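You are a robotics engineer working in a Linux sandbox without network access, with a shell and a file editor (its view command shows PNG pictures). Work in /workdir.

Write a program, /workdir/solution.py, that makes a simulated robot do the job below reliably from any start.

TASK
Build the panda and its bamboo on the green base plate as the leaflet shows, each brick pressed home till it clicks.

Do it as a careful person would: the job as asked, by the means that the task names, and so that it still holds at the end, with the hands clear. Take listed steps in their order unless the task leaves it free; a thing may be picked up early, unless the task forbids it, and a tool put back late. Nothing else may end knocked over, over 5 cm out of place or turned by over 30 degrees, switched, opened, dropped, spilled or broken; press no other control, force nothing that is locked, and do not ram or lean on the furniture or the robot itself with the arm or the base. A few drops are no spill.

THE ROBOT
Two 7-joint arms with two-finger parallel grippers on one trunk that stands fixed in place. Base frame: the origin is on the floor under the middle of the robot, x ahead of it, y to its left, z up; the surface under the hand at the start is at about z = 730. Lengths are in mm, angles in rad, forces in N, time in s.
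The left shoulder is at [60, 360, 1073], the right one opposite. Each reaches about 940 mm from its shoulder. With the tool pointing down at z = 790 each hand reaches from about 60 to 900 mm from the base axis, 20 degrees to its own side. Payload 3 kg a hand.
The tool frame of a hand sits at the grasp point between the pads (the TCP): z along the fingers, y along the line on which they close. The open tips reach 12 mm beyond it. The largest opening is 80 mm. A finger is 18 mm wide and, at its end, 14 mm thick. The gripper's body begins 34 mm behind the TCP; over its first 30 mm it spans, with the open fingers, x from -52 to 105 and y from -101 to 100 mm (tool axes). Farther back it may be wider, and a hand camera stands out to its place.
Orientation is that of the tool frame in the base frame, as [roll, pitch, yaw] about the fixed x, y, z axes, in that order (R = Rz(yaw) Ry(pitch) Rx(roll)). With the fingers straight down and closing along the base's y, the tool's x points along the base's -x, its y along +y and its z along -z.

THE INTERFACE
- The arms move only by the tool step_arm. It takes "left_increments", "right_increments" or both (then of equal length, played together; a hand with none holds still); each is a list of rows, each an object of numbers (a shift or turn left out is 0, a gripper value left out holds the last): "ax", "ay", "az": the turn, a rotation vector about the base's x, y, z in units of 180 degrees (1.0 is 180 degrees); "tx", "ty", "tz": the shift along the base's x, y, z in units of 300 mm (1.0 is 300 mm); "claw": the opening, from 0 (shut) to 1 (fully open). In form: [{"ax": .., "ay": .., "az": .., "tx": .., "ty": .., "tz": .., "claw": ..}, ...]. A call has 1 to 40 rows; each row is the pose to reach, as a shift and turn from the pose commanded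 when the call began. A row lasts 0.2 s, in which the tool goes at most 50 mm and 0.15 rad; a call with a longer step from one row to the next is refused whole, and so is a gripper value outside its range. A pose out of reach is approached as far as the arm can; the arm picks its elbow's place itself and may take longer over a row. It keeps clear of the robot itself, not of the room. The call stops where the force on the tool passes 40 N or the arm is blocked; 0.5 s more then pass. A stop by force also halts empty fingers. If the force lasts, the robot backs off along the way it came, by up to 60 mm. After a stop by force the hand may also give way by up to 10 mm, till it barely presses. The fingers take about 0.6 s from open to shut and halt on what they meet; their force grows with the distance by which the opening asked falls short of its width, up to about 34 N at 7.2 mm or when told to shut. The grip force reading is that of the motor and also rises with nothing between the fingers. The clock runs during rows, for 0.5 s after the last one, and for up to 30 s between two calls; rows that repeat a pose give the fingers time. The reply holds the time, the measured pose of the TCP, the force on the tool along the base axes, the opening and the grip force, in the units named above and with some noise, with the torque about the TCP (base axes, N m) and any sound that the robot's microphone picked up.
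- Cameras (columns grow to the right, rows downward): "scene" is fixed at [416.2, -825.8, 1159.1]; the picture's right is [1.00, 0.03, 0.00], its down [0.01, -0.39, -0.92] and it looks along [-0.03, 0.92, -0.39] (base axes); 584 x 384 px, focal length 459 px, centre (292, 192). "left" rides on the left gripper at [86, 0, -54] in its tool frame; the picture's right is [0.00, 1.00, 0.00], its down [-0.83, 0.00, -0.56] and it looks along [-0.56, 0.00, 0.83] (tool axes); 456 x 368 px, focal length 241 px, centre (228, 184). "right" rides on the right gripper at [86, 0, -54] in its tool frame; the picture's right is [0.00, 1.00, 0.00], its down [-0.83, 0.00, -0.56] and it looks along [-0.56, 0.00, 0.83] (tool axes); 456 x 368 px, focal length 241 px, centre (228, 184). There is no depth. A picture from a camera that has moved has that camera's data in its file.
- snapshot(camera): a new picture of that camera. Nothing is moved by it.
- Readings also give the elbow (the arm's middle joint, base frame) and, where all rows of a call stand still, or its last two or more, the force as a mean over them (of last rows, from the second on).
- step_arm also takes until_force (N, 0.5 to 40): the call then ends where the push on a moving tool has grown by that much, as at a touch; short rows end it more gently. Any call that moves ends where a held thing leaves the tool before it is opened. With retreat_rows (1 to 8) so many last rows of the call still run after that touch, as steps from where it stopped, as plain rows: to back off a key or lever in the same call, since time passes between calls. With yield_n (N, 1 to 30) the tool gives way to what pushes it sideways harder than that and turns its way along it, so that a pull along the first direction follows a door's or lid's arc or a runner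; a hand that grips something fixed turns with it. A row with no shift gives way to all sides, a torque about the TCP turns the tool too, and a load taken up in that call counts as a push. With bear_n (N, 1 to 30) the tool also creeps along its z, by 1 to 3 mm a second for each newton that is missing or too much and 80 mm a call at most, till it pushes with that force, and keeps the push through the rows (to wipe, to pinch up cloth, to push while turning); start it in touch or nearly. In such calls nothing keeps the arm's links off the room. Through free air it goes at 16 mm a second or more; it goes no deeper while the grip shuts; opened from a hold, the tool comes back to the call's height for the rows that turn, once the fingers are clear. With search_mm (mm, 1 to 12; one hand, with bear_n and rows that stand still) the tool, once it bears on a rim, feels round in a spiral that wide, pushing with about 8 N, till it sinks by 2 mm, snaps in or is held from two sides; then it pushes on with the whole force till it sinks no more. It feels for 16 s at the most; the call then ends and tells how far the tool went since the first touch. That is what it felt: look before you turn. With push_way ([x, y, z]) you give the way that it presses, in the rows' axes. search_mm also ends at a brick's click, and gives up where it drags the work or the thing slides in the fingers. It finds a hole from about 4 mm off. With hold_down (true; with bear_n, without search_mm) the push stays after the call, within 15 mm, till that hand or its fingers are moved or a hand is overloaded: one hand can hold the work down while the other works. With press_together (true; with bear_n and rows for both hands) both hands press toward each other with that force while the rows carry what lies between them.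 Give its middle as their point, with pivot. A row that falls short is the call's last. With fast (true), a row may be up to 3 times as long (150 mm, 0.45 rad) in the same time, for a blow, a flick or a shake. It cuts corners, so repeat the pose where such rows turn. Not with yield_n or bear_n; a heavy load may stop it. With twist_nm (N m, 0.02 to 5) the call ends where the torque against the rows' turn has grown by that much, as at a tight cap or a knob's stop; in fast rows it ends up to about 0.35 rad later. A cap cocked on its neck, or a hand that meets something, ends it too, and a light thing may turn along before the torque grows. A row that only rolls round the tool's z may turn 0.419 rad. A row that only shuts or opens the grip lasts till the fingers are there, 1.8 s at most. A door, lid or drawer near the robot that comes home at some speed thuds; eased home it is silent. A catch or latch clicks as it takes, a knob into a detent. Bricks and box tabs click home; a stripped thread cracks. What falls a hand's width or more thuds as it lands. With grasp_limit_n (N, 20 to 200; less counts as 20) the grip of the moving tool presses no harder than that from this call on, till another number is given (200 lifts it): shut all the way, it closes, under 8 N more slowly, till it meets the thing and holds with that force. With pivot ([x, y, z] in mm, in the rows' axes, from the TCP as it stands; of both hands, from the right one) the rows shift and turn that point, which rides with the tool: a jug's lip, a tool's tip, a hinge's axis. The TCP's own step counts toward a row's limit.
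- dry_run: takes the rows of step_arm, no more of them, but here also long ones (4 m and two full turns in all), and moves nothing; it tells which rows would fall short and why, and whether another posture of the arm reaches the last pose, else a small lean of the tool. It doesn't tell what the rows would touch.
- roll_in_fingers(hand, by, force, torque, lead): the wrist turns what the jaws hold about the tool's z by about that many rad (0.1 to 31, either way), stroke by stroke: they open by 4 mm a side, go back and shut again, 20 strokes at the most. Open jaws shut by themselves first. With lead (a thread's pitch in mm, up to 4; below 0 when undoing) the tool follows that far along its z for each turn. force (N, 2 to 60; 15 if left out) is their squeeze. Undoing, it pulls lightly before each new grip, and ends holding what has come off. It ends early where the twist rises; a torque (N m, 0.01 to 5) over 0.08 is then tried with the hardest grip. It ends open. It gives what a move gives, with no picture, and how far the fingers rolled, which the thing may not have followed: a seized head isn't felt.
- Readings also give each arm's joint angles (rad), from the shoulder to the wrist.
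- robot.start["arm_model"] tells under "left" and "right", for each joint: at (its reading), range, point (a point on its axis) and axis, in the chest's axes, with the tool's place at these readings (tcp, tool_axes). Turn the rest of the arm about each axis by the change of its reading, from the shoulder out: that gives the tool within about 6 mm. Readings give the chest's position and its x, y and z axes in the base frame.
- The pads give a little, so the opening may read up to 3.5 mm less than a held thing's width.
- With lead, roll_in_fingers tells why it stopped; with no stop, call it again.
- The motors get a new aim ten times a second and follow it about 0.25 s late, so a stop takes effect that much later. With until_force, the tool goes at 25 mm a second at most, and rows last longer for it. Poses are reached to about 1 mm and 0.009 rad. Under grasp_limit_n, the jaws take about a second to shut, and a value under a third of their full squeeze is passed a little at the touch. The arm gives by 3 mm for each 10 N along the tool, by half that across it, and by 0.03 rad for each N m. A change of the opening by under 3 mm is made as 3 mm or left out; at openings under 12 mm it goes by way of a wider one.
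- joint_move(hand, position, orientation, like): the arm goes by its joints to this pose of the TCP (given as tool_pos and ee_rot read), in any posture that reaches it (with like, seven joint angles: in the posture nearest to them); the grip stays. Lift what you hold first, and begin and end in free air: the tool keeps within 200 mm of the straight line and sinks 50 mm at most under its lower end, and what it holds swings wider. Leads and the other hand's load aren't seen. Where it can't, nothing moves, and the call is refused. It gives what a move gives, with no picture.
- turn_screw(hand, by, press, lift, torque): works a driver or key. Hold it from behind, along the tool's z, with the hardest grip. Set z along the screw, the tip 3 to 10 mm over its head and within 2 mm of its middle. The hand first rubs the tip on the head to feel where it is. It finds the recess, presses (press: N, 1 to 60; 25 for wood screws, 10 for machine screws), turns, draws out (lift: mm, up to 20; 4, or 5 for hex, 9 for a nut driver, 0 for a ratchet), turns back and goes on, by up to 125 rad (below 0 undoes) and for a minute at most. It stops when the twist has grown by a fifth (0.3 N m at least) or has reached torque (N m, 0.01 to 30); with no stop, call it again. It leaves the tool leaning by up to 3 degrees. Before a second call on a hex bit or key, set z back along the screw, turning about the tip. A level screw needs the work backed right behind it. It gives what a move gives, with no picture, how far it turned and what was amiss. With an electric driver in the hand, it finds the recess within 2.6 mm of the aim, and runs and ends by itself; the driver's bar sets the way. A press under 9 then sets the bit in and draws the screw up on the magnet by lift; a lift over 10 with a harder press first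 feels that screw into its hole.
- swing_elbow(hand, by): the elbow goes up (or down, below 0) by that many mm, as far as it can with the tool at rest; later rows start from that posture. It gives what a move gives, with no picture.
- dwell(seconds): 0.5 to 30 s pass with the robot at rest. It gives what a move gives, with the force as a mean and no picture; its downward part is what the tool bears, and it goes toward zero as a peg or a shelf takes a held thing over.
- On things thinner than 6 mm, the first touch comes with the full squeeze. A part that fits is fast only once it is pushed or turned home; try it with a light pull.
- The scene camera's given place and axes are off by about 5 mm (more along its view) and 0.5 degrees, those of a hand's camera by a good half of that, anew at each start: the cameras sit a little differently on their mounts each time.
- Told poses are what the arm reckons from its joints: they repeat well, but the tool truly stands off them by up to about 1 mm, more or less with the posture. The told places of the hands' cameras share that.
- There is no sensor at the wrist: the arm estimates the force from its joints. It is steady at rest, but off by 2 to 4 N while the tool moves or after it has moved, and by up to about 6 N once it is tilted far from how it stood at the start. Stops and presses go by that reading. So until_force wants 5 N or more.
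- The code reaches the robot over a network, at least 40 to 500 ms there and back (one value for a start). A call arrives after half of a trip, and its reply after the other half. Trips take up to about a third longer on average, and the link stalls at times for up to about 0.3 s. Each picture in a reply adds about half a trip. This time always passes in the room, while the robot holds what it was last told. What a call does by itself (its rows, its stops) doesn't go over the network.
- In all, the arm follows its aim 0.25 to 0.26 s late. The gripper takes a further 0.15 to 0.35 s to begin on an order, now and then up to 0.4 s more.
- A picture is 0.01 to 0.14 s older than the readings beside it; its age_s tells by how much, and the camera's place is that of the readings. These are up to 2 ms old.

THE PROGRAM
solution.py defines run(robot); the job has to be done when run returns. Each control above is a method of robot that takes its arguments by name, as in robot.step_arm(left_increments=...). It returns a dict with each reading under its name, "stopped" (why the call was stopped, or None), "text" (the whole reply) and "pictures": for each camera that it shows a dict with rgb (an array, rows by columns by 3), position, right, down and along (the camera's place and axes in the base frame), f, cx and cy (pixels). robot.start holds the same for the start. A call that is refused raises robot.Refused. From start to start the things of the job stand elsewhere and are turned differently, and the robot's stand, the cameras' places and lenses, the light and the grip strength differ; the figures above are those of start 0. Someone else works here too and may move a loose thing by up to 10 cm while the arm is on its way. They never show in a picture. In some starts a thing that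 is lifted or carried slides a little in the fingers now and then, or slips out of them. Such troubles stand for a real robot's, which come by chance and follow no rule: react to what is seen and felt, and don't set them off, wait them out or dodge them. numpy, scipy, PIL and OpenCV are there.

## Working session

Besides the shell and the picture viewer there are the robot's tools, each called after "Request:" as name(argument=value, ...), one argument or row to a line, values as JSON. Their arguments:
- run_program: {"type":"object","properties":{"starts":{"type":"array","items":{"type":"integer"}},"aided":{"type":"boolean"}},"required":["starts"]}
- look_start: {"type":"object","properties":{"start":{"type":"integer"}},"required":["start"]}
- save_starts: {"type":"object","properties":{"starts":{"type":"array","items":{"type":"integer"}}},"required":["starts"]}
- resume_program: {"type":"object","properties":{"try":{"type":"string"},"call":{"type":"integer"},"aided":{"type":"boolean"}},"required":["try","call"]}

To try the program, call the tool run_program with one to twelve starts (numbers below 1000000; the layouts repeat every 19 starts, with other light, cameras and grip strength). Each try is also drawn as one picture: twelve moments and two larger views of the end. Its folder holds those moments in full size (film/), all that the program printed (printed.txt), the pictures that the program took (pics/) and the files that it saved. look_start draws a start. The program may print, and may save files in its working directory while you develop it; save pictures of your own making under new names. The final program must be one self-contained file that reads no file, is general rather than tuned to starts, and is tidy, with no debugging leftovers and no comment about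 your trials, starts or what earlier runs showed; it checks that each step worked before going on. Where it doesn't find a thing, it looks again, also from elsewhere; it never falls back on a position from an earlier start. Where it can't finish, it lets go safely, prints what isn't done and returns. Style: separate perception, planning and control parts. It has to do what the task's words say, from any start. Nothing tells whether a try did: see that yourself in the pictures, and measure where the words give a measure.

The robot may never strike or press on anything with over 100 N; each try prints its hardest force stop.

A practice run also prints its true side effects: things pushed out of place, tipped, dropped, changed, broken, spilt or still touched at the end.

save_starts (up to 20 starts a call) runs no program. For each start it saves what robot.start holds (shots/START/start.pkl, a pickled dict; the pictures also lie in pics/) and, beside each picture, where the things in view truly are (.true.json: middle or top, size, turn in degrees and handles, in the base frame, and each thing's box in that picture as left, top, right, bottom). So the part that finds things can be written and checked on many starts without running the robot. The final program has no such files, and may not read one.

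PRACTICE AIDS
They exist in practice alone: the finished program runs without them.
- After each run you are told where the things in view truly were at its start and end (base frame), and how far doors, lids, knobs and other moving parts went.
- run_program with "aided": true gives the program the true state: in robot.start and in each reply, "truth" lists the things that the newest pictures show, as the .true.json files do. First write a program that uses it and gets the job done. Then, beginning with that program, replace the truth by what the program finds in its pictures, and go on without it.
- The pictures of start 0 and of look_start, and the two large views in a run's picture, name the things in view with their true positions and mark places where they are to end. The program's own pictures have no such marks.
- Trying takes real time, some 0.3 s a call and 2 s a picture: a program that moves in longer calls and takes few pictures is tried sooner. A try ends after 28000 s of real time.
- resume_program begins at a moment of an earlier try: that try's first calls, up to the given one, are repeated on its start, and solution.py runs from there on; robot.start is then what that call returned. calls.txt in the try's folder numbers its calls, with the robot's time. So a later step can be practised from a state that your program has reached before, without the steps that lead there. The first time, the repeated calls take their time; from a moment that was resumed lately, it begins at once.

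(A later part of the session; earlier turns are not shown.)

```bash
cd /workdir; cat src/a_model.py src/b_edges.py
```

```text
"""Builds the brick panda and its bamboo on the green base plate, as the leaflet shows.

Parts: the bricks and the leaflet's steps; perception (colour maps, edge models fitted to the hand
cameras' pictures); planning (grips, clearances, reach); control (arm moves, picking, pressing).
Lengths are in mm, angles in rad, forces in N; poses are 4 x 4 matrices in the base frame.
"""
from collections import namedtuple
from copy import copy
from functools import cached_property, lru_cache
from heapq import heappop, heappush
from itertools import islice, product

import cv2
import numpy as np
from scipy.optimize import least_squares
from scipy.spatial.transform import Rotation

# ======================================================================================
# The bricks and the leaflet
# ======================================================================================

PITCH = 16.0
BRICK_HEIGHT = 19.2
PLATE_HEIGHT = 6.4
PLAY = 0.1                  # a brick's side stands this far inside its grid cell
STUD_RADIUS = 4.7
BORE_RADIUS = 2.8
STUD_HEIGHT = 4.2

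# A kind's own frame: origin in the middle of its underside, x along its length, z up.
Kind = namedtuple("Kind", "name colour length width height")
BASE_PLATE = Kind("green base plate", "green", 10, 6, PLATE_HEIGHT)
WHITE_PLATE = Kind("white 2x2 plate", "white", 2, 2, PLATE_HEIGHT)
WHITE_1X2 = Kind("white 1x2 brick", "white", 2, 1, BRICK_HEIGHT)
WHITE_2X2 = Kind("white 2x2 brick", "white", 2, 2, BRICK_HEIGHT)
WHITE_2X4 = Kind("white 2x4 brick", "white", 4, 2, BRICK_HEIGHT)
WHITE_2X6 = Kind("white 2x6 brick", "white", 6, 2, BRICK_HEIGHT)
BLACK_1X2 = Kind("black 1x2 brick", "black", 2, 1, BRICK_HEIGHT)
BLACK_2X2 = Kind("black 2x2 brick", "black", 2, 2, BRICK_HEIGHT)
BLACK_2X4 = Kind("black 2x4 brick", "black", 4, 2, BRICK_HEIGHT)
BLACK_2X6 = Kind("black 2x6 brick", "black", 6, 2, BRICK_HEIGHT)
GREEN_2X2 = Kind("green 2x2 brick", "green", 2, 2, BRICK_HEIGHT)
ORANGE_2X2 = Kind("orange 2x2 brick", "orange", 2, 2, BRICK_HEIGHT)

# A box with studs, square to the axes of the body that it belongs to.
Block = namedtuple("Block", "colour x y z columns rows height")


# A brick's place in the leaflet: its first stud from the plate's left and from its front, its layer,
# and whether its length runs from front to back.
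Seat = namedtuple("Seat", "step kind column row layer crosswise", defaults=[False])
LEAFLET = (
    Seat(2, WHITE_2X2, 2, 3, 0),
    Seat(3, BLACK_2X4, 0, 1, 0, True), Seat(3, BLACK_2X4, 4, 1, 0, True),
    Seat(4, WHITE_2X4, 1, 3, 1), Seat(4, WHITE_PLATE, 0, 1, 1), Seat(4, WHITE_PLATE, 4, 1, 1),
    Seat(5, BLACK_2X6, 0, 3, 2),
    Seat(6, WHITE_2X6, 0, 3, 3),
    Seat(7, WHITE_2X2, 2, 3, 4), Seat(7, BLACK_1X2, 1, 3, 4, True), Seat(7, BLACK_1X2, 4, 3, 4, True),
    Seat(8, WHITE_1X2, 0, 3, 4, True), Seat(8, WHITE_1X2, 5, 3, 4, True),
    Seat(9, WHITE_2X6, 0, 3, 5),
    Seat(10, BLACK_2X2, 0, 3, 6), Seat(10, BLACK_2X2, 4, 3, 6),
    Seat(11, GREEN_2X2, 8, 1, 0), Seat(11, ORANGE_2X2, 8, 1, 1), Seat(11, GREEN_2X2, 8, 1, 2),
)
BRICK_KINDS = sorted({seat.kind for seat in LEAFLET})


def own_block(kind):
    return Block(kind.colour, 0.0, 0.0, 0.0, kind.length, kind.width, kind.height)


def seat_block(seat):
    """The seated brick in the base plate's frame."""
    kind = seat.kind
    columns, rows = (kind.width, kind.length) if seat.crosswise else (kind.length, kind.width)
    return Block(kind.colour, (seat.column + (columns - BASE_PLATE.length) / 2) * PITCH,
                 (seat.row + (rows - BASE_PLATE.width) / 2) * PITCH, PLATE_HEIGHT + seat.layer * BRICK_HEIGHT,
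                 columns, rows, kind.height)


def seat_pose(seat):
    block = seat_block(seat)
    return flat_pose(block.x, block.y, block.z, np.pi / 2 * seat.crosswise)


def build_blocks(seats):
    return (own_block(BASE_PLATE), *map(seat_block, seats))


def half_size(kind):
    return np.array([kind.length, kind.width]) * PITCH / 2


def symmetry(kind):
    return np.pi / 2 if kind.length == kind.width else np.pi


# ======================================================================================
# Geometry
# ======================================================================================

def turn(vector):
    return Rotation.from_rotvec(vector).as_matrix()


def turn_vector(matrix):
    return Rotation.from_matrix(matrix[:3, :3]).as_rotvec()


def pose(position=(0, 0, 0), rotation=None):
    matrix = np.eye(4)
    matrix[:3, 3] = position
    if rotation is not None:
        matrix[:3, :3] = rotation
    return matrix


def flat_pose(x, y, z, yaw):
    return pose((x, y, z), turn((0, 0, yaw)))


def inverse(matrix):
    return pose(-matrix[:3, :3].T @ matrix[:3, 3], matrix[:3, :3].T)


def apply(matrix, points):
    return np.asarray(points, float) @ matrix[:3, :3].T + matrix[:3, 3]


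def nudged(matrix, step):
    """The pose shifted by step[:3] and turned about its origin by step[3:], in the outer frame's axes."""
    return pose(matrix[:3, 3] + step[:3], turn(step[3:]) @ matrix[:3, :3])


def raised(matrix, height):
    return pose((0, 0, height)) @ matrix


def difference(matrix, reference):
    """The step that nudges reference into matrix."""
    return np.r_[matrix[:3, 3] - reference[:3, 3], turn_vector(matrix[:3, :3] @ reference[:3, :3].T)]


def yaw_of(matrix):
    return np.arctan2(matrix[1, 0], matrix[0, 0])


def tilt_of(matrix):
    return np.arccos(np.clip(matrix[2, 2], -1, 1))


def wrapped(angle, period=2 * np.pi):
    return (angle + period / 2) % period - period / 2


def box_corners(low, high):
    return np.array(list(product(*zip(low, high))), float)


# ======================================================================================
# Perception: pictures and edge models
# ======================================================================================

class View:
    """A picture with the poses of its hand and its camera (x right, y down, z along the view)."""

    def __init__(self, picture, tool, mount):
        self.rgb = np.asarray(picture["rgb"])[..., :3]
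        self.tool, self.camera = tool, tool @ mount
        self.focal = picture["f"]
        self.centre = np.array([picture["cx"], picture["cy"]]) - 0.5
        self.hidden = np.zeros(self.rgb.shape[:2], np.uint8)
        self.smooth = cv2.GaussianBlur(self.rgb.astype(np.float32), (0, 0), 0.6)
        self.slope_x = cv2.Scharr(self.smooth, cv2.CV_32F, 1, 0, scale=1 / 32)
        self.slope_y = cv2.Scharr(self.smooth, cv2.CV_32F, 0, 1, scale=1 / 32)
        self.grain = max(0.4, float(np.percentile(np.linalg.norm(self.slope_x, axis=2), 40)))

    @property
    def eye(self):
        return self.camera[:3, 3]

    def project(self, points):
        local = (points - self.eye) @ self.camera[:3, :3]
        return local[..., :2] / np.maximum(local[..., 2:], 1.0) * self.focal + self.centre

    def on_level(self, pixels, z):
        """Where the rays through these pixels meet the level z."""
        flat = (np.asarray(pixels, float) - self.centre) / self.focal
        rays = np.concatenate([flat, np.ones(flat.shape[:-1] + (1,))], -1) @ self.camera[:3, :3].T
        return self.eye + rays * (z - self.eye[2]) / np.minimum(rays[..., 2:], -1e-3)

    def outline(self, corners, grow=0):
        """Mask of the convex body with these corners."""
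        mask = np.zeros_like(self.hidden)
        hull = cv2.convexHull(np.round(self.project(corners) * 16).astype(np.int32))
        cv2.fillConvexPoly(mask, hull, 1, shift=4)
        return cv2.dilate(mask, np.ones((2 * grow + 1,) * 2, np.uint8)) if grow else mask

    def shows(self, pixels, hidden=None, margin=3):
        rows, columns = self.hidden.shape
        x, y = np.round(pixels).astype(int).T
        inside = (x >= margin) & (x < columns - margin) & (y >= margin) & (y < rows - margin)
        mask = self.hidden if hidden is None else hidden
        return inside & (mask[y.clip(0, rows - 1), x.clip(0, columns - 1)] == 0)

    def sample(self, image, pixels):
        return cv2.remap(image, pixels.astype(np.float32), None, cv2.INTER_CUBIC, borderMode=cv2.BORDER_REPLICATE)

    def edge_profiles(self, pixels, normals, offsets):
        """The colour slope along each normal at the offsets, less the slope across it."""
        taps = pixels[:, None] + normals[:, None] * offsets[None, :, None]
        slope_x, slope_y = self.sample(self.slope_x, taps), self.sample(self.slope_y, taps)
        nx, ny = normals[:, 0, None, None], normals[:, 1, None, None]
        along = np.linalg.norm(slope_x * nx + slope_y * ny, axis=2)
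        across = np.linalg.norm(slope_y * nx - slope_x * ny, axis=2)
        return along, across

    @cached_property
    def edge_field(self):
        """Thinned edges as vectors of twice their normal's angle, so that both polarities count alike."""
        xx, yy = (self.slope_x ** 2).sum(2), (self.slope_y ** 2).sum(2)
        xy = 2 * (self.slope_x * self.slope_y).sum(2)
        power = np.hypot(xx - yy, xy) + 1e-6
        angle = 0.5 * np.arctan2(xy, xx - yy)
        normal = np.dstack([np.cos(angle), np.sin(angle)])
        grid = np.dstack(np.meshgrid(np.arange(xx.shape[1]), np.arange(xx.shape[0])))
        ridge = (power >= self.sample(power, grid + normal)) & (power >= self.sample(power, grid - normal))
        weight = ridge / (power + (5 * self.grain) ** 2)
        return 2.2 * cv2.GaussianBlur(np.dstack([(xx - yy) * weight, xy * weight]).astype(np.float32), (0, 0), 0.9)


class EdgeModel:
    """Points along the edges of a body of blocks, with their tangents."""

    def __init__(self, blocks, spacing=1.5):
        self.blocks = blocks
        half = np.array([(b.columns * PITCH / 2, b.rows * PITCH / 2, 0) for b in blocks])
        middle = np.array([(b.x, b.y, b.z) for b in blocks])
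        self.low = middle - half + (PLAY, PLAY, 0)
        self.high = middle + half - (PLAY, PLAY, 0) + [(0, 0, b.height) for b in blocks]
        studs = np.array([(b.x + (i - (b.columns - 1) / 2) * PITCH, b.y + (j - (b.rows - 1) / 2) * PITCH, b.z + b.height)
                          for b in blocks for i in range(b.columns) for j in range(b.rows)])
        self.studs = studs[self._block_at(studs + (0, 0, 1)) < 0]
        parts = [*self._box_edges(spacing), *self._stud_edges(spacing)]
        self.points = np.concatenate([p[0] for p in parts])
        self.tangents = np.concatenate([np.broadcast_to(p[1], p[0].shape) for p in parts])
        self.group = np.concatenate([np.full(len(p[0]), p[2]) for p in parts])
        self.owner = np.concatenate([np.broadcast_to(p[3], len(p[0])) for p in parts])
        self.weight = np.where(self.group == self.BOX, 1.0, 0.5)

    BOX, RIM, BORE, FOOT = range(4)

    def _block_at(self, points):
        inside = ((points[:, None] > self.low) & (points[:, None] < self.high)).all(2)
        return np.where(inside.any(1), inside.argmax(1), -1)

    def _box_edges(self, spacing):
        """All box edges but for the seams between flush blocks of one colour."""
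        colours = np.array([b.colour for b in self.blocks] + [""])
        for index, (low, high) in enumerate(zip(self.low, self.high)):
            for axis, sides in product(range(3), product((0, 1), repeat=2)):
                length = high[axis] - low[axis]
                count = max(2, round((length - 2) / spacing))
                points = np.zeros((count, 3))
                points[:, axis] = low[axis] + 1 + (length - 2) * (np.arange(count) + 0.5) / count
                outward = []
                for other, side in zip([a for a in range(3) if a != axis], sides):
                    points[:, other] = (low, high)[side][other]
                    outward.append(np.eye(3)[other] * (side - 0.5))
                first, second, diagonal = (colours[self._block_at(points + a * outward[0] + b * outward[1])]
                                           for a, b in ((1, -1), (-1, 1), (1, 1)))
                own = colours[index]
                seam = ((first == own) & (second == "") | (second == own) & (first == "")) & (diagonal == "")
                buried = (first != "") & (second != "")
                yield points[~seam & ~buried], np.eye(3)[axis], self.BOX, index

    def _stud_edges(self, spacing):
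        owners = self._block_at(self.studs - (0, 0, 1))
        for radius, z, group in ((STUD_RADIUS, STUD_HEIGHT, self.RIM), (BORE_RADIUS, STUD_HEIGHT, self.BORE),
                                 (STUD_RADIUS, 0.0, self.FOOT)):
            count = 2 * max(3, round(np.pi * radius / spacing / 1.3))
            angle = 2 * np.pi * (np.arange(count) + 0.5) / count
            ring = np.stack([radius * np.cos(angle), radius * np.sin(angle), np.full(count, z)], 1)
            tangent = np.stack([-np.sin(angle), np.cos(angle), np.zeros(count)], 1)
            yield ((self.studs[:, None] + ring).reshape(-1, 3), np.tile(tangent, (len(self.studs), 1)),
                   group, np.repeat(owners, count))

    def unobstructed(self, eye):
        """Which points the body itself leaves open to an eye at this place of its own frame."""
        rays = eye - self.points
        rays = np.where(np.abs(rays) < 1e-6, 1e-6, rays)
        near = (self.low + 0.03 - self.points[:, None]) / rays[:, None]
        far = (self.high - 0.03 - self.points[:, None]) / rays[:, None]
        enter, leave = np.minimum(near, far).max(2), np.maximum(near, far).min(2)
        clear = ~((enter < leave) & (leave > 0)).any(1)
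        index = np.flatnonzero(clear)
        points, rays = self.points[index], rays[index]
        foot = (self.studs[:, 2] - points[:, 2:]) / rays[:, 2:]
        top = foot + (STUD_HEIGHT - 0.05) / rays[:, 2:]
        first, last = np.maximum(np.minimum(foot, top), 0), np.maximum(foot, top)
        dx, dy = self.studs[:, 0] - points[:, :1], self.studs[:, 1] - points[:, 1:2]
        closest = (dx * rays[:, :1] + dy * rays[:, 1:2]) / (rays[:, :1] ** 2 + rays[:, 1:2] ** 2)
        closest = np.minimum(np.maximum(closest, first), last)
        gap = np.hypot(dx - closest * rays[:, :1], dy - closest * rays[:, 1:2])
        clear[index] = ~((last > 0) & (gap < STUD_RADIUS - 0.05)).any(1)
        return clear

    def corners(self, index=0):
        """Corners of a hull round one block and its studs."""
        low, high = self.low[index], self.high[index]
        inset = np.array([1, 1, 0]) * (PITCH / 2 - STUD_RADIUS)
        return np.r_[box_corners(low, high), box_corners(low + inset, high - inset + (0, 0, STUD_HEIGHT))]

    def seen(self, view, placed, hidden=None):
        """Indices of the points that the view shows of the body at this pose."""
        index = np.flatnonzero(self.unobstructed(apply(inverse(placed), view.eye)))
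        points = apply(placed, self.points[index])
        ahead = (points - view.eye) @ view.camera[:3, 2] > 15
        return index[ahead & view.shows(view.project(points), hidden)]

    def image_edges(self, view, placed, index):
        """Base-frame places, pixels and image normals of some of the points."""
        points = apply(placed, self.points[index])
        pixels = view.project(points)
        way = view.project(points + 0.1 * self.tangents[index] @ placed[:3, :3].T) - pixels
        way /= np.maximum(np.linalg.norm(way, axis=1, keepdims=True), 1e-9)
        return points, pixels, np.stack([-way[:, 1], way[:, 0]], 1)


@lru_cache(maxsize=None)
def edge_model(blocks, spacing=1.5):
    return EdgeModel(blocks, spacing)


def nearest_edges(view, pixels, normals, reach):
    """For each pixel the offset along its normal to the likeliest edge, and how distinct that is (0 to 1)."""
    step = 0.5
    count = int(np.ceil((reach * 2 + 0.5) / step))
    offsets = np.arange(-count, count + 1) * step
    along, across = view.edge_profiles(pixels, normals, offsets)
    before, peak, after = along[:, :-2], along[:, 1:-1], along[:, 2:]
    is_peak = (peak >= before) & (peak > after)
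    place = offsets[1:-1] + step * 0.5 * (before - after) / np.minimum(before - 2 * peak + after, -1e-6)
    place = np.where(is_peak, place, 0.0)
    distinct = peak ** 2 / (peak ** 2 + 4 * across[:, 1:-1] ** 2 + (4 * view.grain) ** 2) * is_peak
    best = (distinct * peak ** 0.3 * np.exp(-0.5 * (place / reach) ** 2)).argmax(1)
    rows = np.arange(len(pixels))
    return place[rows, best], distinct[rows, best]


Fit = namedtuple("Fit", "pose support information count")


def fit_pose(model, views, guess, spread, reaches=(2.5, 1.8, 1.2, 0.9, 0.7, 0.7), prior=None, hidden=None):
    """Draws the model's edges onto those of the views.

    spread holds the standard deviations of the pose about prior (the guess, if left out), or is its
    information matrix. The fit's support is the share of the model's points that found an edge.
    """
    prior = guess if prior is None else prior
    spread = np.asarray(spread, float)
    firmness = spread if spread.ndim == 2 else np.diag(spread ** -2.0)
    placed, support, information, count = guess, 0.0, firmness, 0
    for round_, reach in enumerate(reaches):
        if round_ % 3 == 0:
            shown = [(view, model.seen(view, placed, hidden)) for view in views]
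            shown = [(view, index) for view, index in shown if len(index)]
            count = sum(len(index) for _, index in shown)
            if count < 12:
                return Fit(guess, 0.0, firmness, count)
        slopes, offsets, weights = [], [], []
        for view, index in shown:
            points, pixels, normals = model.image_edges(view, placed, index)
            offset, distinct = nearest_edges(view, pixels, normals, reach)
            depth = (points - view.eye) @ view.camera[:3, 2]
            inward = -(normals * (pixels - view.centre)).sum(1) / view.focal
            pull = np.c_[normals, inward] @ view.camera[:3, :3].T * (view.focal / depth)[:, None]
            slopes.append(np.c_[pull, np.cross(points - placed[:3, 3], pull)])
            offsets.append(offset)
            weights.append(distinct * model.weight[index])
        slopes, offsets, weights = map(np.concatenate, (slopes, offsets, weights))
        away = difference(placed, prior)
        step = np.zeros(6)
        for _ in range(4):
            miss = offsets - slopes @ step
            weight = weights / (1 + (miss / (0.6 * reach)) ** 2) ** 2
            information = slopes.T @ (slopes * weight[:, None]) + firmness
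            step = np.linalg.solve(information, slopes.T @ (weight * offsets) - firmness @ away)
        placed = nudged(placed, step)
        support = float((weights * np.exp(-0.5 * ((offsets - slopes @ step) / 0.7) ** 2)).sum()
                        / sum(model.weight[index].sum() for _, index in shown))
    return Fit(placed, support, information, count)


def doubled(normals, weights):
    """Normals as the edge field holds them, with weights that add up to 1."""
    x, y = normals.T
    return np.stack([x * x - y * y, 2 * x * y], 1) * (weights / weights.sum())[:, None]


def best_match(view, model, placed, sweeps, pivot, hidden=None):
    """Of the poses round placed, the one whose edges lie best on the view's.

    Each sweep holds a step (shift and turn about the pivot) and how many of them to go to either side.
    """
    index = model.seen(view, placed, hidden)
    if len(index) < 12:
        return placed
    index = index[::1 + len(index) // 400]
    points, _, normals = model.image_edges(view, placed, index)
    counts = np.array(list(product(*(range(-count, count + 1) for _, count in sweeps))))
    steps = counts @ np.array([step for step, _ in sweeps])
    moved = (points - pivot) @ turn(steps[:, 3:]).transpose(0, 2, 1) + pivot + steps[:, None, :3]
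    field = cv2.remap(cv2.GaussianBlur(view.edge_field, (0, 0), 0.9), view.project(moved).astype(np.float32), None,
                      cv2.INTER_LINEAR)
    step = steps[(field * doubled(normals, model.weight[index])).sum((1, 2)).argmax()]
    return nudged(pose(pivot), step) @ pose(-pivot) @ placed


def match_scores(view, model, placed, radius, region=None, hidden=None):
    """How well the body's picture matches the view at each shift of up to radius pixels.

    With a region (a map of the body's colour), its outline also has to enclose that colour.
    """
    index = model.seen(view, placed, hidden)
    if len(index) < 12:
        return np.zeros((2 * radius + 1,) * 2)
    _, pixels, normals = model.image_edges(view, placed, index)
    low = np.floor(pixels.min(0)).astype(int) - 5
    size = np.ceil(pixels.max(0)).astype(int) + 6 - low
    template = np.zeros((size[1], size[0], 2), np.float32)
    np.add.at(template, tuple((np.round(pixels).astype(int) - low).T[::-1]), doubled(normals, model.weight[index]))
    scores = cv2.matchTemplate(window(view.edge_field, low - radius, size + 2 * radius), template, cv2.TM_CCORR)
    if region is not None:
        inside, ring = inside_and_ring(window(view.outline(apply(placed, model.corners())), low, size))
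        template = (inside / max(inside.sum(), 1) - ring / max(ring.sum(), 1)).astype(np.float32)
        scores = scores + cv2.matchTemplate(window(region, low - radius, size + 2 * radius), template, cv2.TM_CCORR)
    return scores


def window(image, low, size):
    """A cut of the image, filled up with zeros beyond its border."""
    shift = np.float32([[1, 0, -low[0]], [0, 1, -low[1]]])
    return cv2.warpAffine(image, shift, (int(size[0]), int(size[1])), flags=cv2.INTER_NEAREST)


def disc(radius):
    return cv2.getStructuringElement(cv2.MORPH_ELLIPSE, (2 * radius + 1,) * 2)


def inside_and_ring(outline):
    """The inner part of a mask, and a band a little outside it."""
    return cv2.erode(outline, disc(1)) > 0, cv2.dilate(outline, disc(4)) > cv2.dilate(outline, disc(1))


def slide_to_match(view, model, placed, radius, region=None, hidden=None, anchor=None):
    """The best score within radius pixels, and the pose slid there at its own height."""
    scores = match_scores(view, model, placed, radius, region, hidden)
    row, column = np.unravel_index(scores.argmax(), scores.shape)
    anchor = apply(placed, (0, 0, model.high[0, 2])) if anchor is None else anchor
    there = view.on_level(view.project(anchor) + (column - radius, row - radius), anchor[2])
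    return float(scores[row, column]), nudged(placed, np.r_[there - anchor, 0, 0, 0])
```

```bash
cd /workdir; cat src/c_colour.py src/d_table.py src/e_locate.py
```

```text
# ======================================================================================
# Perception: colours, and finding loose bricks
# ======================================================================================

def ramp(values, zero, one):
    return np.clip((values - zero) / (one - zero), 0, 1).astype(np.float32)


def tints(rgb):
    """Warmth (red over blue), greenness and brightness of each pixel, as logarithms."""
    red, green, blue = cv2.split(np.log(cv2.GaussianBlur(rgb.astype(np.float32), (0, 0), 0.8) + 4))
    return red - blue, green - (red + blue) / 2, green


def mat_tint(views, near=None):
    """Warmth and greenness of the mat in these views: the bluest of the large, even patches."""
    warmth, greenness = (np.concatenate([tints(v.rgb)[i][v.hidden == 0] for v in views]) for i in (0, 1))
    plain = np.abs(greenness) < 0.2
    counts, bins = np.histogram(warmth[plain], 150, (-1.5, 1.5))
    counts = np.convolve(counts, [1, 2, 3, 2, 1], "same") / 3
    middles = bins[:-1] + 0.01
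    if near is None:
        first = middles[np.argmax(counts > 0.35 * counts.max())]
        counts = counts * (middles < first + 0.15)
    else:
        counts = counts * (np.abs(middles - near[0]) < 0.12)
        if counts.max() < 0.05 * len(warmth):
            return near
    mat = plain & (np.abs(warmth - middles[counts.argmax()]) < 0.05)
    return float(np.median(warmth[mat])), float(np.median(greenness[mat]))


def colour_maps(view, reference):
    """How much each pixel looks like mat, wood or a brick's colour. The mat's tint takes the camera's cast out."""
    warmth, greenness, brightness = tints(view.rgb)
    reference = mat_tint([view], reference)
    warmth, greenness = warmth - reference[0], greenness - reference[1]
    shown = view.hidden == 0
    mat = (np.abs(warmth) < 0.17) & (np.abs(greenness) < 0.07) & shown
    wood = (warmth > 0.58) & (warmth < 1.2) & (greenness > -0.05) & (greenness < 0.2) & shown
    ground = mat | wood
    if not ground.any():
        ground = shown
    ground = ground & (brightness > np.median(brightness[ground]) - 0.9)
    for _ in range(2):
        small = cv2.resize(np.dstack([brightness * ground, ground]).astype(np.float32), None, fx=0.25, fy=0.25,
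                           interpolation=cv2.INTER_AREA)
        small = cv2.GaussianBlur(small, (0, 0), 5) + 0.01 * cv2.GaussianBlur(small, (0, 0), 25) + 1e-5 * small.mean((0, 1))
        light = brightness - cv2.resize(small[..., 0] / small[..., 1], brightness.shape[::-1])
        ground = ground & (light > -0.45)
    green = ramp(greenness - 0.25 * np.maximum(warmth - 0.5, 0), 0.1, 0.2)
    orange = ramp(warmth, 1.1, 1.35) * ramp(light, -1.2, -0.8)
    grey = ramp(warmth, 0.12, 0.22) * ramp(warmth, 0.62, 0.5) * ramp(greenness, -0.14, -0.08)
    white = np.maximum(grey * ramp(light, -0.45, -0.1), ramp(light, 0.2, 0.35) * ramp(warmth, 0.62, 0.5))
    black = np.maximum(grey * ramp(light, 0.0, -0.25), ramp(light, -0.5, -0.8))
    maps = {"mat": mat & ground, "wood": wood & ground, "green": green, "orange": orange,
            "white": white * (1 - green), "black": black * (1 - green) * (1 - orange)}
    return {name: np.float32(values * shown) for name, values in maps.items()}


Sighting = namedtuple("Sighting", "kind pose quality")


def loose_model(kind):
    return edge_model((own_block(kind),), 2.5 if kind is BASE_PLATE else 1.5)


def outline_quality(view, maps, kind, placed):
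    """How well the kind's outline at this pose parts its colour from the surroundings, and how much of those is bare."""
    outline = view.outline(apply(placed, loose_model(kind).corners()))
    inside, ring = inside_and_ring(outline)
    inside, ring = inside & (view.hidden == 0), ring & (view.hidden == 0)
    if inside.sum() < 10 or ring.sum() < 10:
        return 0.0, 0.0
    colour = maps[kind.colour]
    return colour[inside].mean() - colour[ring].mean(), (maps["mat"] + maps["wood"])[ring].mean()


def judge(view, maps, kind, guess, spread):
    """Fits a kind near a guess. The quality adds up edges and outline; a true brick gets over 1."""
    fit = fit_pose(loose_model(kind), [view], guess, spread, reaches=(1.8, 1.3, 1.0, 0.8))
    return Sighting(kind, fit.pose, fit.support + outline_quality(view, maps, kind, fit.pose)[0])


def explain_patch(view, maps, patch, kinds, level):
    """The sightings of all kinds that could lie in a patch of their colour, the likeliest first."""
    rows, columns = np.nonzero(patch)
    middle = np.array([columns.min() + columns.max(), rows.min() + rows.max()]) / 2
    extent = max(np.ptp(rows), np.ptp(columns)) / 2
    region = maps[kinds[0].colour] * cv2.dilate(patch, np.ones((7, 7), np.uint8))
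    sightings = []
    for kind in kinds:
        model = loose_model(kind)
        x, y, _ = view.on_level(middle, level + kind.height * 0.6)
        area = view.outline(apply(flat_pose(x, y, level, 0), model.corners())).sum()
        if not 0.5 < len(rows) / max(area, 1) < 9:
            continue
        radius = int(np.clip(extent - 0.4 * np.sqrt(area), 4, 60))
        step = min(0.2, 0.45 / kind.length)
        matches = [slide_to_match(view, model, flat_pose(x, y, level, yaw), radius, region)
                   for yaw in np.arange(0, symmetry(kind), step)]
        _, guess = max(matches, key=lambda match: match[0])
        sightings.append(judge(view, maps, kind, guess, [3, 3, 3, 0.05, 0.05, 0.1]))
    return sorted(sightings, key=lambda s: -s.quality)


def find_bricks(view, maps, kinds, level, wanted=lambda place: True):
    """All upright bricks of these kinds in a view: for each, its sightings as the kinds that it may be."""
    found = []
    for colour in sorted({kind.colour for kind in kinds}):
        alike = [kind for kind in kinds if kind.colour == colour]
        mask = cv2.morphologyEx(np.uint8(maps[colour] > 0.4), cv2.MORPH_CLOSE, np.ones((2, 2), np.uint8))
        for _ in range(3):
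            mask = cv2.morphologyEx(mask, cv2.MORPH_OPEN, np.ones((4, 4), np.uint8))
            count, labels, _, middles = cv2.connectedComponentsWithStats(mask)
            for label in range(1, count):
                patch = np.uint8(labels == label)
                ring = inside_and_ring(patch)[1] & (view.hidden == 0)
                bare = (maps["mat"] + maps["wood"])[ring].sum() / max(ring.sum(), 1)
                sightings = []
                if bare > 0.3 and wanted(view.on_level(middles[label], level + 10)):
                    sightings = explain_patch(view, maps, patch, alike, level)
                if not sightings or sightings[0].quality < 0.9:
                    mask[patch > 0] = 0
                    continue
                corners = apply(sightings[0].pose, loose_model(sightings[0].kind).corners())
                mask[view.outline(corners, grow=2) > 0] = 0
                if view.shows(view.project(corners), margin=2).all():
                    found.append(sightings)
    return found


# ======================================================================================
# Perception: the table, and the cameras' mounts
# ======================================================================================

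TABLE_LEVEL = 730.0
MAT_THICKNESS = 6.0
LOW_THING_HEIGHT = 45.0
LEAFLET_SLOPE = np.tan(np.radians(60))


class TableMap:
    """The mat's outline and the heights of whatever else stands on the table, carved from the views."""

    CELL = 3.0
    ORIGIN = np.array([100.0, -850.0])
    SHAPE = (340, 570)

    def __init__(self, looks, mat_level):
        self.mat_level, self.table_level = mat_level, mat_level - MAT_THICKNESS
        self.places = self.ORIGIN + self.CELL * np.dstack(np.mgrid[:self.SHAPE[0], :self.SHAPE[1]])
        self._widened = {}
        self._find_mat(looks)
        self._carve(looks)

    def _read(self, view, image, level):
        pixels = view.project(np.dstack([self.places, np.full(self.SHAPE, level)]))
        return cv2.remap(image, pixels.astype(np.float32), None, cv2.INTER_LINEAR)

    def _find_mat(self, looks):
        mat = sum(self._read(view, maps["mat"], self.mat_level) for view, maps in looks)
        wood = sum(self._read(view, maps["wood"], self.mat_level) for view, maps in looks)
        mask = cv2.morphologyEx(np.uint8(mat > wood + 0.3), cv2.MORPH_OPEN, np.ones((7, 7), np.uint8))
        _, labels, stats, _ = cv2.connectedComponentsWithStats(mask, connectivity=4)
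        points = self.places[labels == 1 + stats[1:, cv2.CC_STAT_AREA].argmax()]
        middle, size, degrees = cv2.minAreaRect(points.astype(np.float32))
        self.mat_pose = flat_pose(*middle, self.mat_level, np.radians(degrees))
        self.mat_half = np.array(size) / 2 + self.CELL / 2

    def within_mat(self, points):
        """How far inside the mat's edge the points lie; below 0 outside."""
        points = np.asarray(points, float)
        local = (points[..., :2] - self.mat_pose[:2, 3]) @ self.mat_pose[:2, :2]
        return (self.mat_half - np.abs(local)).min(-1)

    def ground(self, points, margin=0.0):
        return np.where(self.within_mat(points) > -margin, self.mat_level, self.table_level)

    def _carve(self, looks):
        """A place is free from the height at which some camera sees bare table through it."""
        bare = []
        for view, maps in looks:
            pixels = np.dstack(np.meshgrid(np.arange(view.rgb.shape[1]), np.arange(view.rgb.shape[0])))
            on_mat = self.within_mat(view.on_level(pixels, self.mat_level)) > -8
            mask = np.uint8(maps["wood"] + maps["mat"] * on_mat + maps.get("brick", 0) > 0.5)
            mask = cv2.morphologyEx(mask, cv2.MORPH_CLOSE, np.ones((4, 4), np.uint8))
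            bare.append(np.float32(cv2.morphologyEx(mask, cv2.MORPH_OPEN, np.ones((7, 7), np.uint8))))
        height = np.full(self.SHAPE, 300.0)
        for level in np.r_[240:80:-20, 80:-1:-8]:
            free = sum(self._read(view, mask, self.table_level + level) for (view, _), mask in zip(looks, bare)) > 0.5
            height[free] = level
        _, labels, stats, _ = cv2.connectedComponentsWithStats(np.uint8(height == 0))
        top = np.zeros(self.SHAPE, np.uint8)
        cv2.fillConvexPoly(top, cv2.convexHull(cv2.findNonZero(np.uint8(labels == 1 + stats[1:, cv2.CC_STAT_AREA].argmax()))), 1)
        self.top = top > 0
        behind = np.maximum.accumulate(self.top, axis=0)
        on_mat = self.within_mat(self.places) > 4
        height[~behind | on_mat | ~np.maximum.accumulate(on_mat.any(1))[:, None]] = 0
        # What the views can't bound is taken to rise no more steeply than the leaflet on its stand.
        depth = cv2.distanceTransform(np.uint8(height > 0), cv2.DIST_L2, 5) * self.CELL
        self.height = np.minimum(height, np.maximum(LOW_THING_HEIGHT, LEAFLET_SLOPE * depth + 8))

    def resting_poses(self, kind, placed):
        """The ways in which an upright brick may lie here: flat on the mat or table, or aslant over the mat's edge."""
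        (x, y, _), yaw = placed[:3, 3], yaw_of(placed)
        corners = self.within_mat(apply(flat_pose(x, y, 0, yaw), box_corners((*-half_size(kind), 0), (*half_size(kind), 0))))
        middle = self.within_mat((x, y))
        poses = []
        if middle > -8:
            poses.append(flat_pose(x, y, self.mat_level, yaw))
        if corners.max() < 8:
            poses.append(flat_pose(x, y, self.table_level, yaw))
        if middle < 8 and corners.max() > -5:
            inward = np.array([self.within_mat((x + 1, y)) - middle, self.within_mat((x, y + 1)) - middle, 0])
            slope = MAT_THICKNESS / max(-corners.min(), 16)
            level = self.table_level + slope * (middle - corners.min())
            poses.append(nudged(flat_pose(x, y, level, yaw), np.r_[0, 0, 0, slope * np.cross(inward, (0, 0, 1))]))
        return poses

    def tops(self, points, margin):
        """The level of the highest thing beside the mat that comes within the margin of each point."""
        cells = round(margin / self.CELL)
        if cells not in self._widened:
            self._widened[cells] = cv2.dilate(self.height, disc(cells))
        index = np.round((points[:, :2] - self.ORIGIN) / self.CELL).astype(int).clip(0, np.array(self.SHAPE) - 1)
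        return self.table_level + self._widened[cells][tuple(index.T)]


def solve_mount(shots, mount, level):
    """The camera's true pose on the hand, and the base plate's pose, from fits of the plate in several views.

    The plate lies flat at the level that the hand has felt.
    """
    slack = np.diag([0.3, 0.3, 0.3, 0.0015, 0.0015, 0.001]) ** 2
    seen = [(view.tool, inverse(view.camera) @ fit.pose,
             np.linalg.cholesky(np.linalg.inv(np.linalg.inv(fit.information) + slack)).T) for view, fit in shots]

    def unpack(values):
        return mount @ nudged(np.eye(4), values[:6]), flat_pose(values[6], values[7], level, values[8])

    def misses(values):
        trial, plate = unpack(values)
        rows = [weight @ difference(tool @ trial @ local, plate) for tool, local, weight in seen]
        return np.concatenate(rows + [values[:6] / [4, 4, 8, 0.008, 0.008, 0.008]])
    first = shots[0][1].pose
    solution = least_squares(misses, np.r_[np.zeros(6), first[:2, 3], yaw_of(first)], loss="soft_l1", x_scale="jac")
    return unpack(solution.x)
# ======================================================================================
# Perception: close looks at a loose brick, a held brick and the build
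# ======================================================================================

X, Y, Z, ABOUT_X, ABOUT_Y, ABOUT_Z = np.eye(6)


def middle_of(kind, placed):
    return apply(placed, (0, 0, kind.height / 2))


def is_aslant(placed):
    return tilt_of(placed) > 0.04


def settle_loose(views, table, kind, guess, search=False):
    """The kind's best fit to the views among its resting poses near the guess."""
    model, fits = loose_model(kind), []
    for rest in table.resting_poses(kind, guess):
        start = rest
        if search:
            start = best_match(views[0], model, rest, [(X, 8), (Y, 8), (0.03 * ABOUT_Z, 5)], middle_of(kind, rest))
        aslant = is_aslant(rest)
        spread = [4, 4, 2, 0.06, 0.06, 0.1] if aslant else [4, 4, 0.3, 0.002, 0.002, 0.1]
        fit = fit_pose(model, views, start, spread)
        fits.append(fit._replace(support=fit.support - 0.03 * aslant))
    return max(fits, key=lambda fit: fit.support)


def identify_loose(view, table, brick):
    """The likeliest kind and pose of a brick in a close view of the place where it was sighted."""
    sightings = []
    for kind, sighting in brick.sightings.items():
        fit = settle_loose([view], table, kind, sighting.pose, search=True)
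        sightings.append(Sighting(kind, fit.pose, fit.support))
    return max(sightings, key=lambda sighting: sighting.quality)


def locate_held(view, kind, held):
    """The fit of the brick between the fingers. It can have slid and turned only in the plane of the pads."""
    model, expected = loose_model(kind), view.tool @ held
    axes = np.kron(np.eye(2), view.tool[:3, :3])
    nothing = np.zeros_like(view.hidden)

    def fit_from(guess, pitch_spread):
        firmness = axes @ np.diag(np.array([2, 0.5, 2, 0.004, pitch_spread, 0.006]) ** -2.0) @ axes.T
        return fit_pose(model, [view], guess, firmness, hidden=nothing)

    middle = middle_of(kind, expected)
    ray = (middle - view.eye) / np.linalg.norm(middle - view.eye)
    sweeps = [(np.r_[1.5 * ray, 0, 0, 0], 6), (np.r_[0.6 * np.cross(ray, view.tool[:3, 1]), 0, 0, 0], 16),
              (axes @ ABOUT_Y * 0.05, 6)]
    slid = fit_from(best_match(view, model, expected, sweeps, middle, nothing), 0.05)
    shifted = fit_from(nudged(expected, np.r_[middle_of(kind, slid.pose) - middle, 0, 0, 0]), 0.001)
    still = fit_from(expected, 0.001)
    return max((still, 0.0), (shifted, 0.02), (slid, 0.07), key=lambda pair: pair[0].support - pair[1])[0]


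def edge_support(view, model, placed, chosen, hidden=None):
    """The share of the chosen points in sight that lie on an edge, and their number."""
    index = model.seen(view, placed, hidden)
    index = index[chosen[index]]
    if not len(index):
        return 0.0, 0
    offset, distinct = nearest_edges(view, *model.image_edges(view, placed, index)[1:], 1.0)
    return float((distinct * np.exp(-0.5 * offset ** 2)).mean()), len(index)


def locate_build(view, seats, plate, hidden=None, reach=5):
    """The fit of the base plate with the bricks on it, or None where it isn't within reach mm of that pose."""
    model = edge_model(build_blocks(seats))
    sweeps = [(X * reach / 5, 5), (Y * reach / 5, 5), (0.0025 * reach * ABOUT_Z, 4)]
    guess = best_match(view, model, plate, sweeps, plate[:3, 3], hidden)
    fit = fit_pose(model, [view], guess, [3, 3, 1, 0.002, 0.002, 0.03], hidden=hidden)
    # The studs also fit a whole pitch to the side; the outline doesn't.
    outlines = [edge_support(view, model, fit.pose @ pose(PITCH * np.array(shift)), model.group == model.BOX, hidden)[0]
                for shift in ((0, 0, 0), (1, 0, 0), (-1, 0, 0), (0, 1, 0), (0, -1, 0))]
    return fit if fit.support > 0.4 and outlines[0] > max(outlines[1:]) - 0.05 else None


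# ======================================================================================
# Perception: what is known of the scene
# ======================================================================================

class LooseBrick:
    """A brick on the table, with a sighting for each kind that it may be."""

    def __init__(self, sightings):
        self.sightings = {s.kind: s for s in sightings}
        self.kind, self.pose, self.quality = max(sightings, key=lambda s: s.quality)

    def overlaps(self, other):
        return any((np.abs(apply(inverse(a.pose), b.pose[:3, 3])[:2]) < half_size(a.kind) + 4).all()
                   for a, b in ((self, other), (other, self)))


class Scene:
    """The table, the loose bricks, and the base plate with the bricks seated so far."""

    def __init__(self):
        self.level = TABLE_LEVEL + MAT_THICKNESS
        self.table = None
        self.plate = None
        self.seats = ()
        self.loose = []

    def find_plate(self, looks):
        found = [sightings[0] for view, maps in looks for sightings in find_bricks(view, maps, [BASE_PLATE], self.level)]
        best = max(found, key=lambda sighting: sighting.quality, default=None)
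        if best is not None and best.quality > 1.0:
            self.set_plate(best.pose)
        return self.plate is not None

    def set_plate(self, placed):
        self.plate = flat_pose(*placed[:2, 3], self.level, yaw_of(placed))

    def build_outline(self, view, grow=2):
        model = edge_model(build_blocks(self.seats))
        return np.max([view.outline(apply(self.plate, model.corners(i)), grow) for i in range(len(model.blocks))], 0)

    def take_stock(self, looks):
        """Finds the loose bricks in these views. They replace those that the views should have shown."""
        kinds = sorted({seat.kind for seat in LEAFLET[len(self.seats):]})
        sighted = []
        for view, maps in looks:
            build = self.build_outline(view)
            maps["brick"] = np.float32(build)
            outside = {name: values * (1 - build) for name, values in maps.items()}
            for sightings in find_bricks(view, outside, kinds, self.level - 1, lambda at: self.table.within_mat(at) > -150):
                if sightings[0].quality > 1.05:
                    sighted.append(LooseBrick([s for s in sightings if s.quality > sightings[0].quality - 0.35
                                               or s.kind.length == sightings[0].kind.length]))
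                    corners = apply(sightings[0].pose, loose_model(sightings[0].kind).corners())
                    maps["brick"] += view.outline(corners, grow=3) * (sightings[0].quality > 1.15)
        bricks = []
        for brick in sorted(sighted, key=lambda brick: -brick.quality):
            if not any(brick.overlaps(other) for other in bricks):
                bricks.append(brick)
        views = [view for view, _ in looks]
        bricks = [LooseBrick([Sighting(s.kind, fit.pose, s.quality + fit.support) for s in brick.sightings.values()
                              for fit in [settle_loose(views, self.table, s.kind, s.pose)]]) for brick in bricks]

        def in_sight(brick):
            corners = apply(brick.pose, loose_model(brick.kind).corners())
            return any(view.shows(view.project(corners), view.hidden | self.build_outline(view), 8).all() for view in views)
        self.loose = bricks + [old for old in self.loose if not in_sight(old) and not any(map(old.overlaps, bricks))]
```

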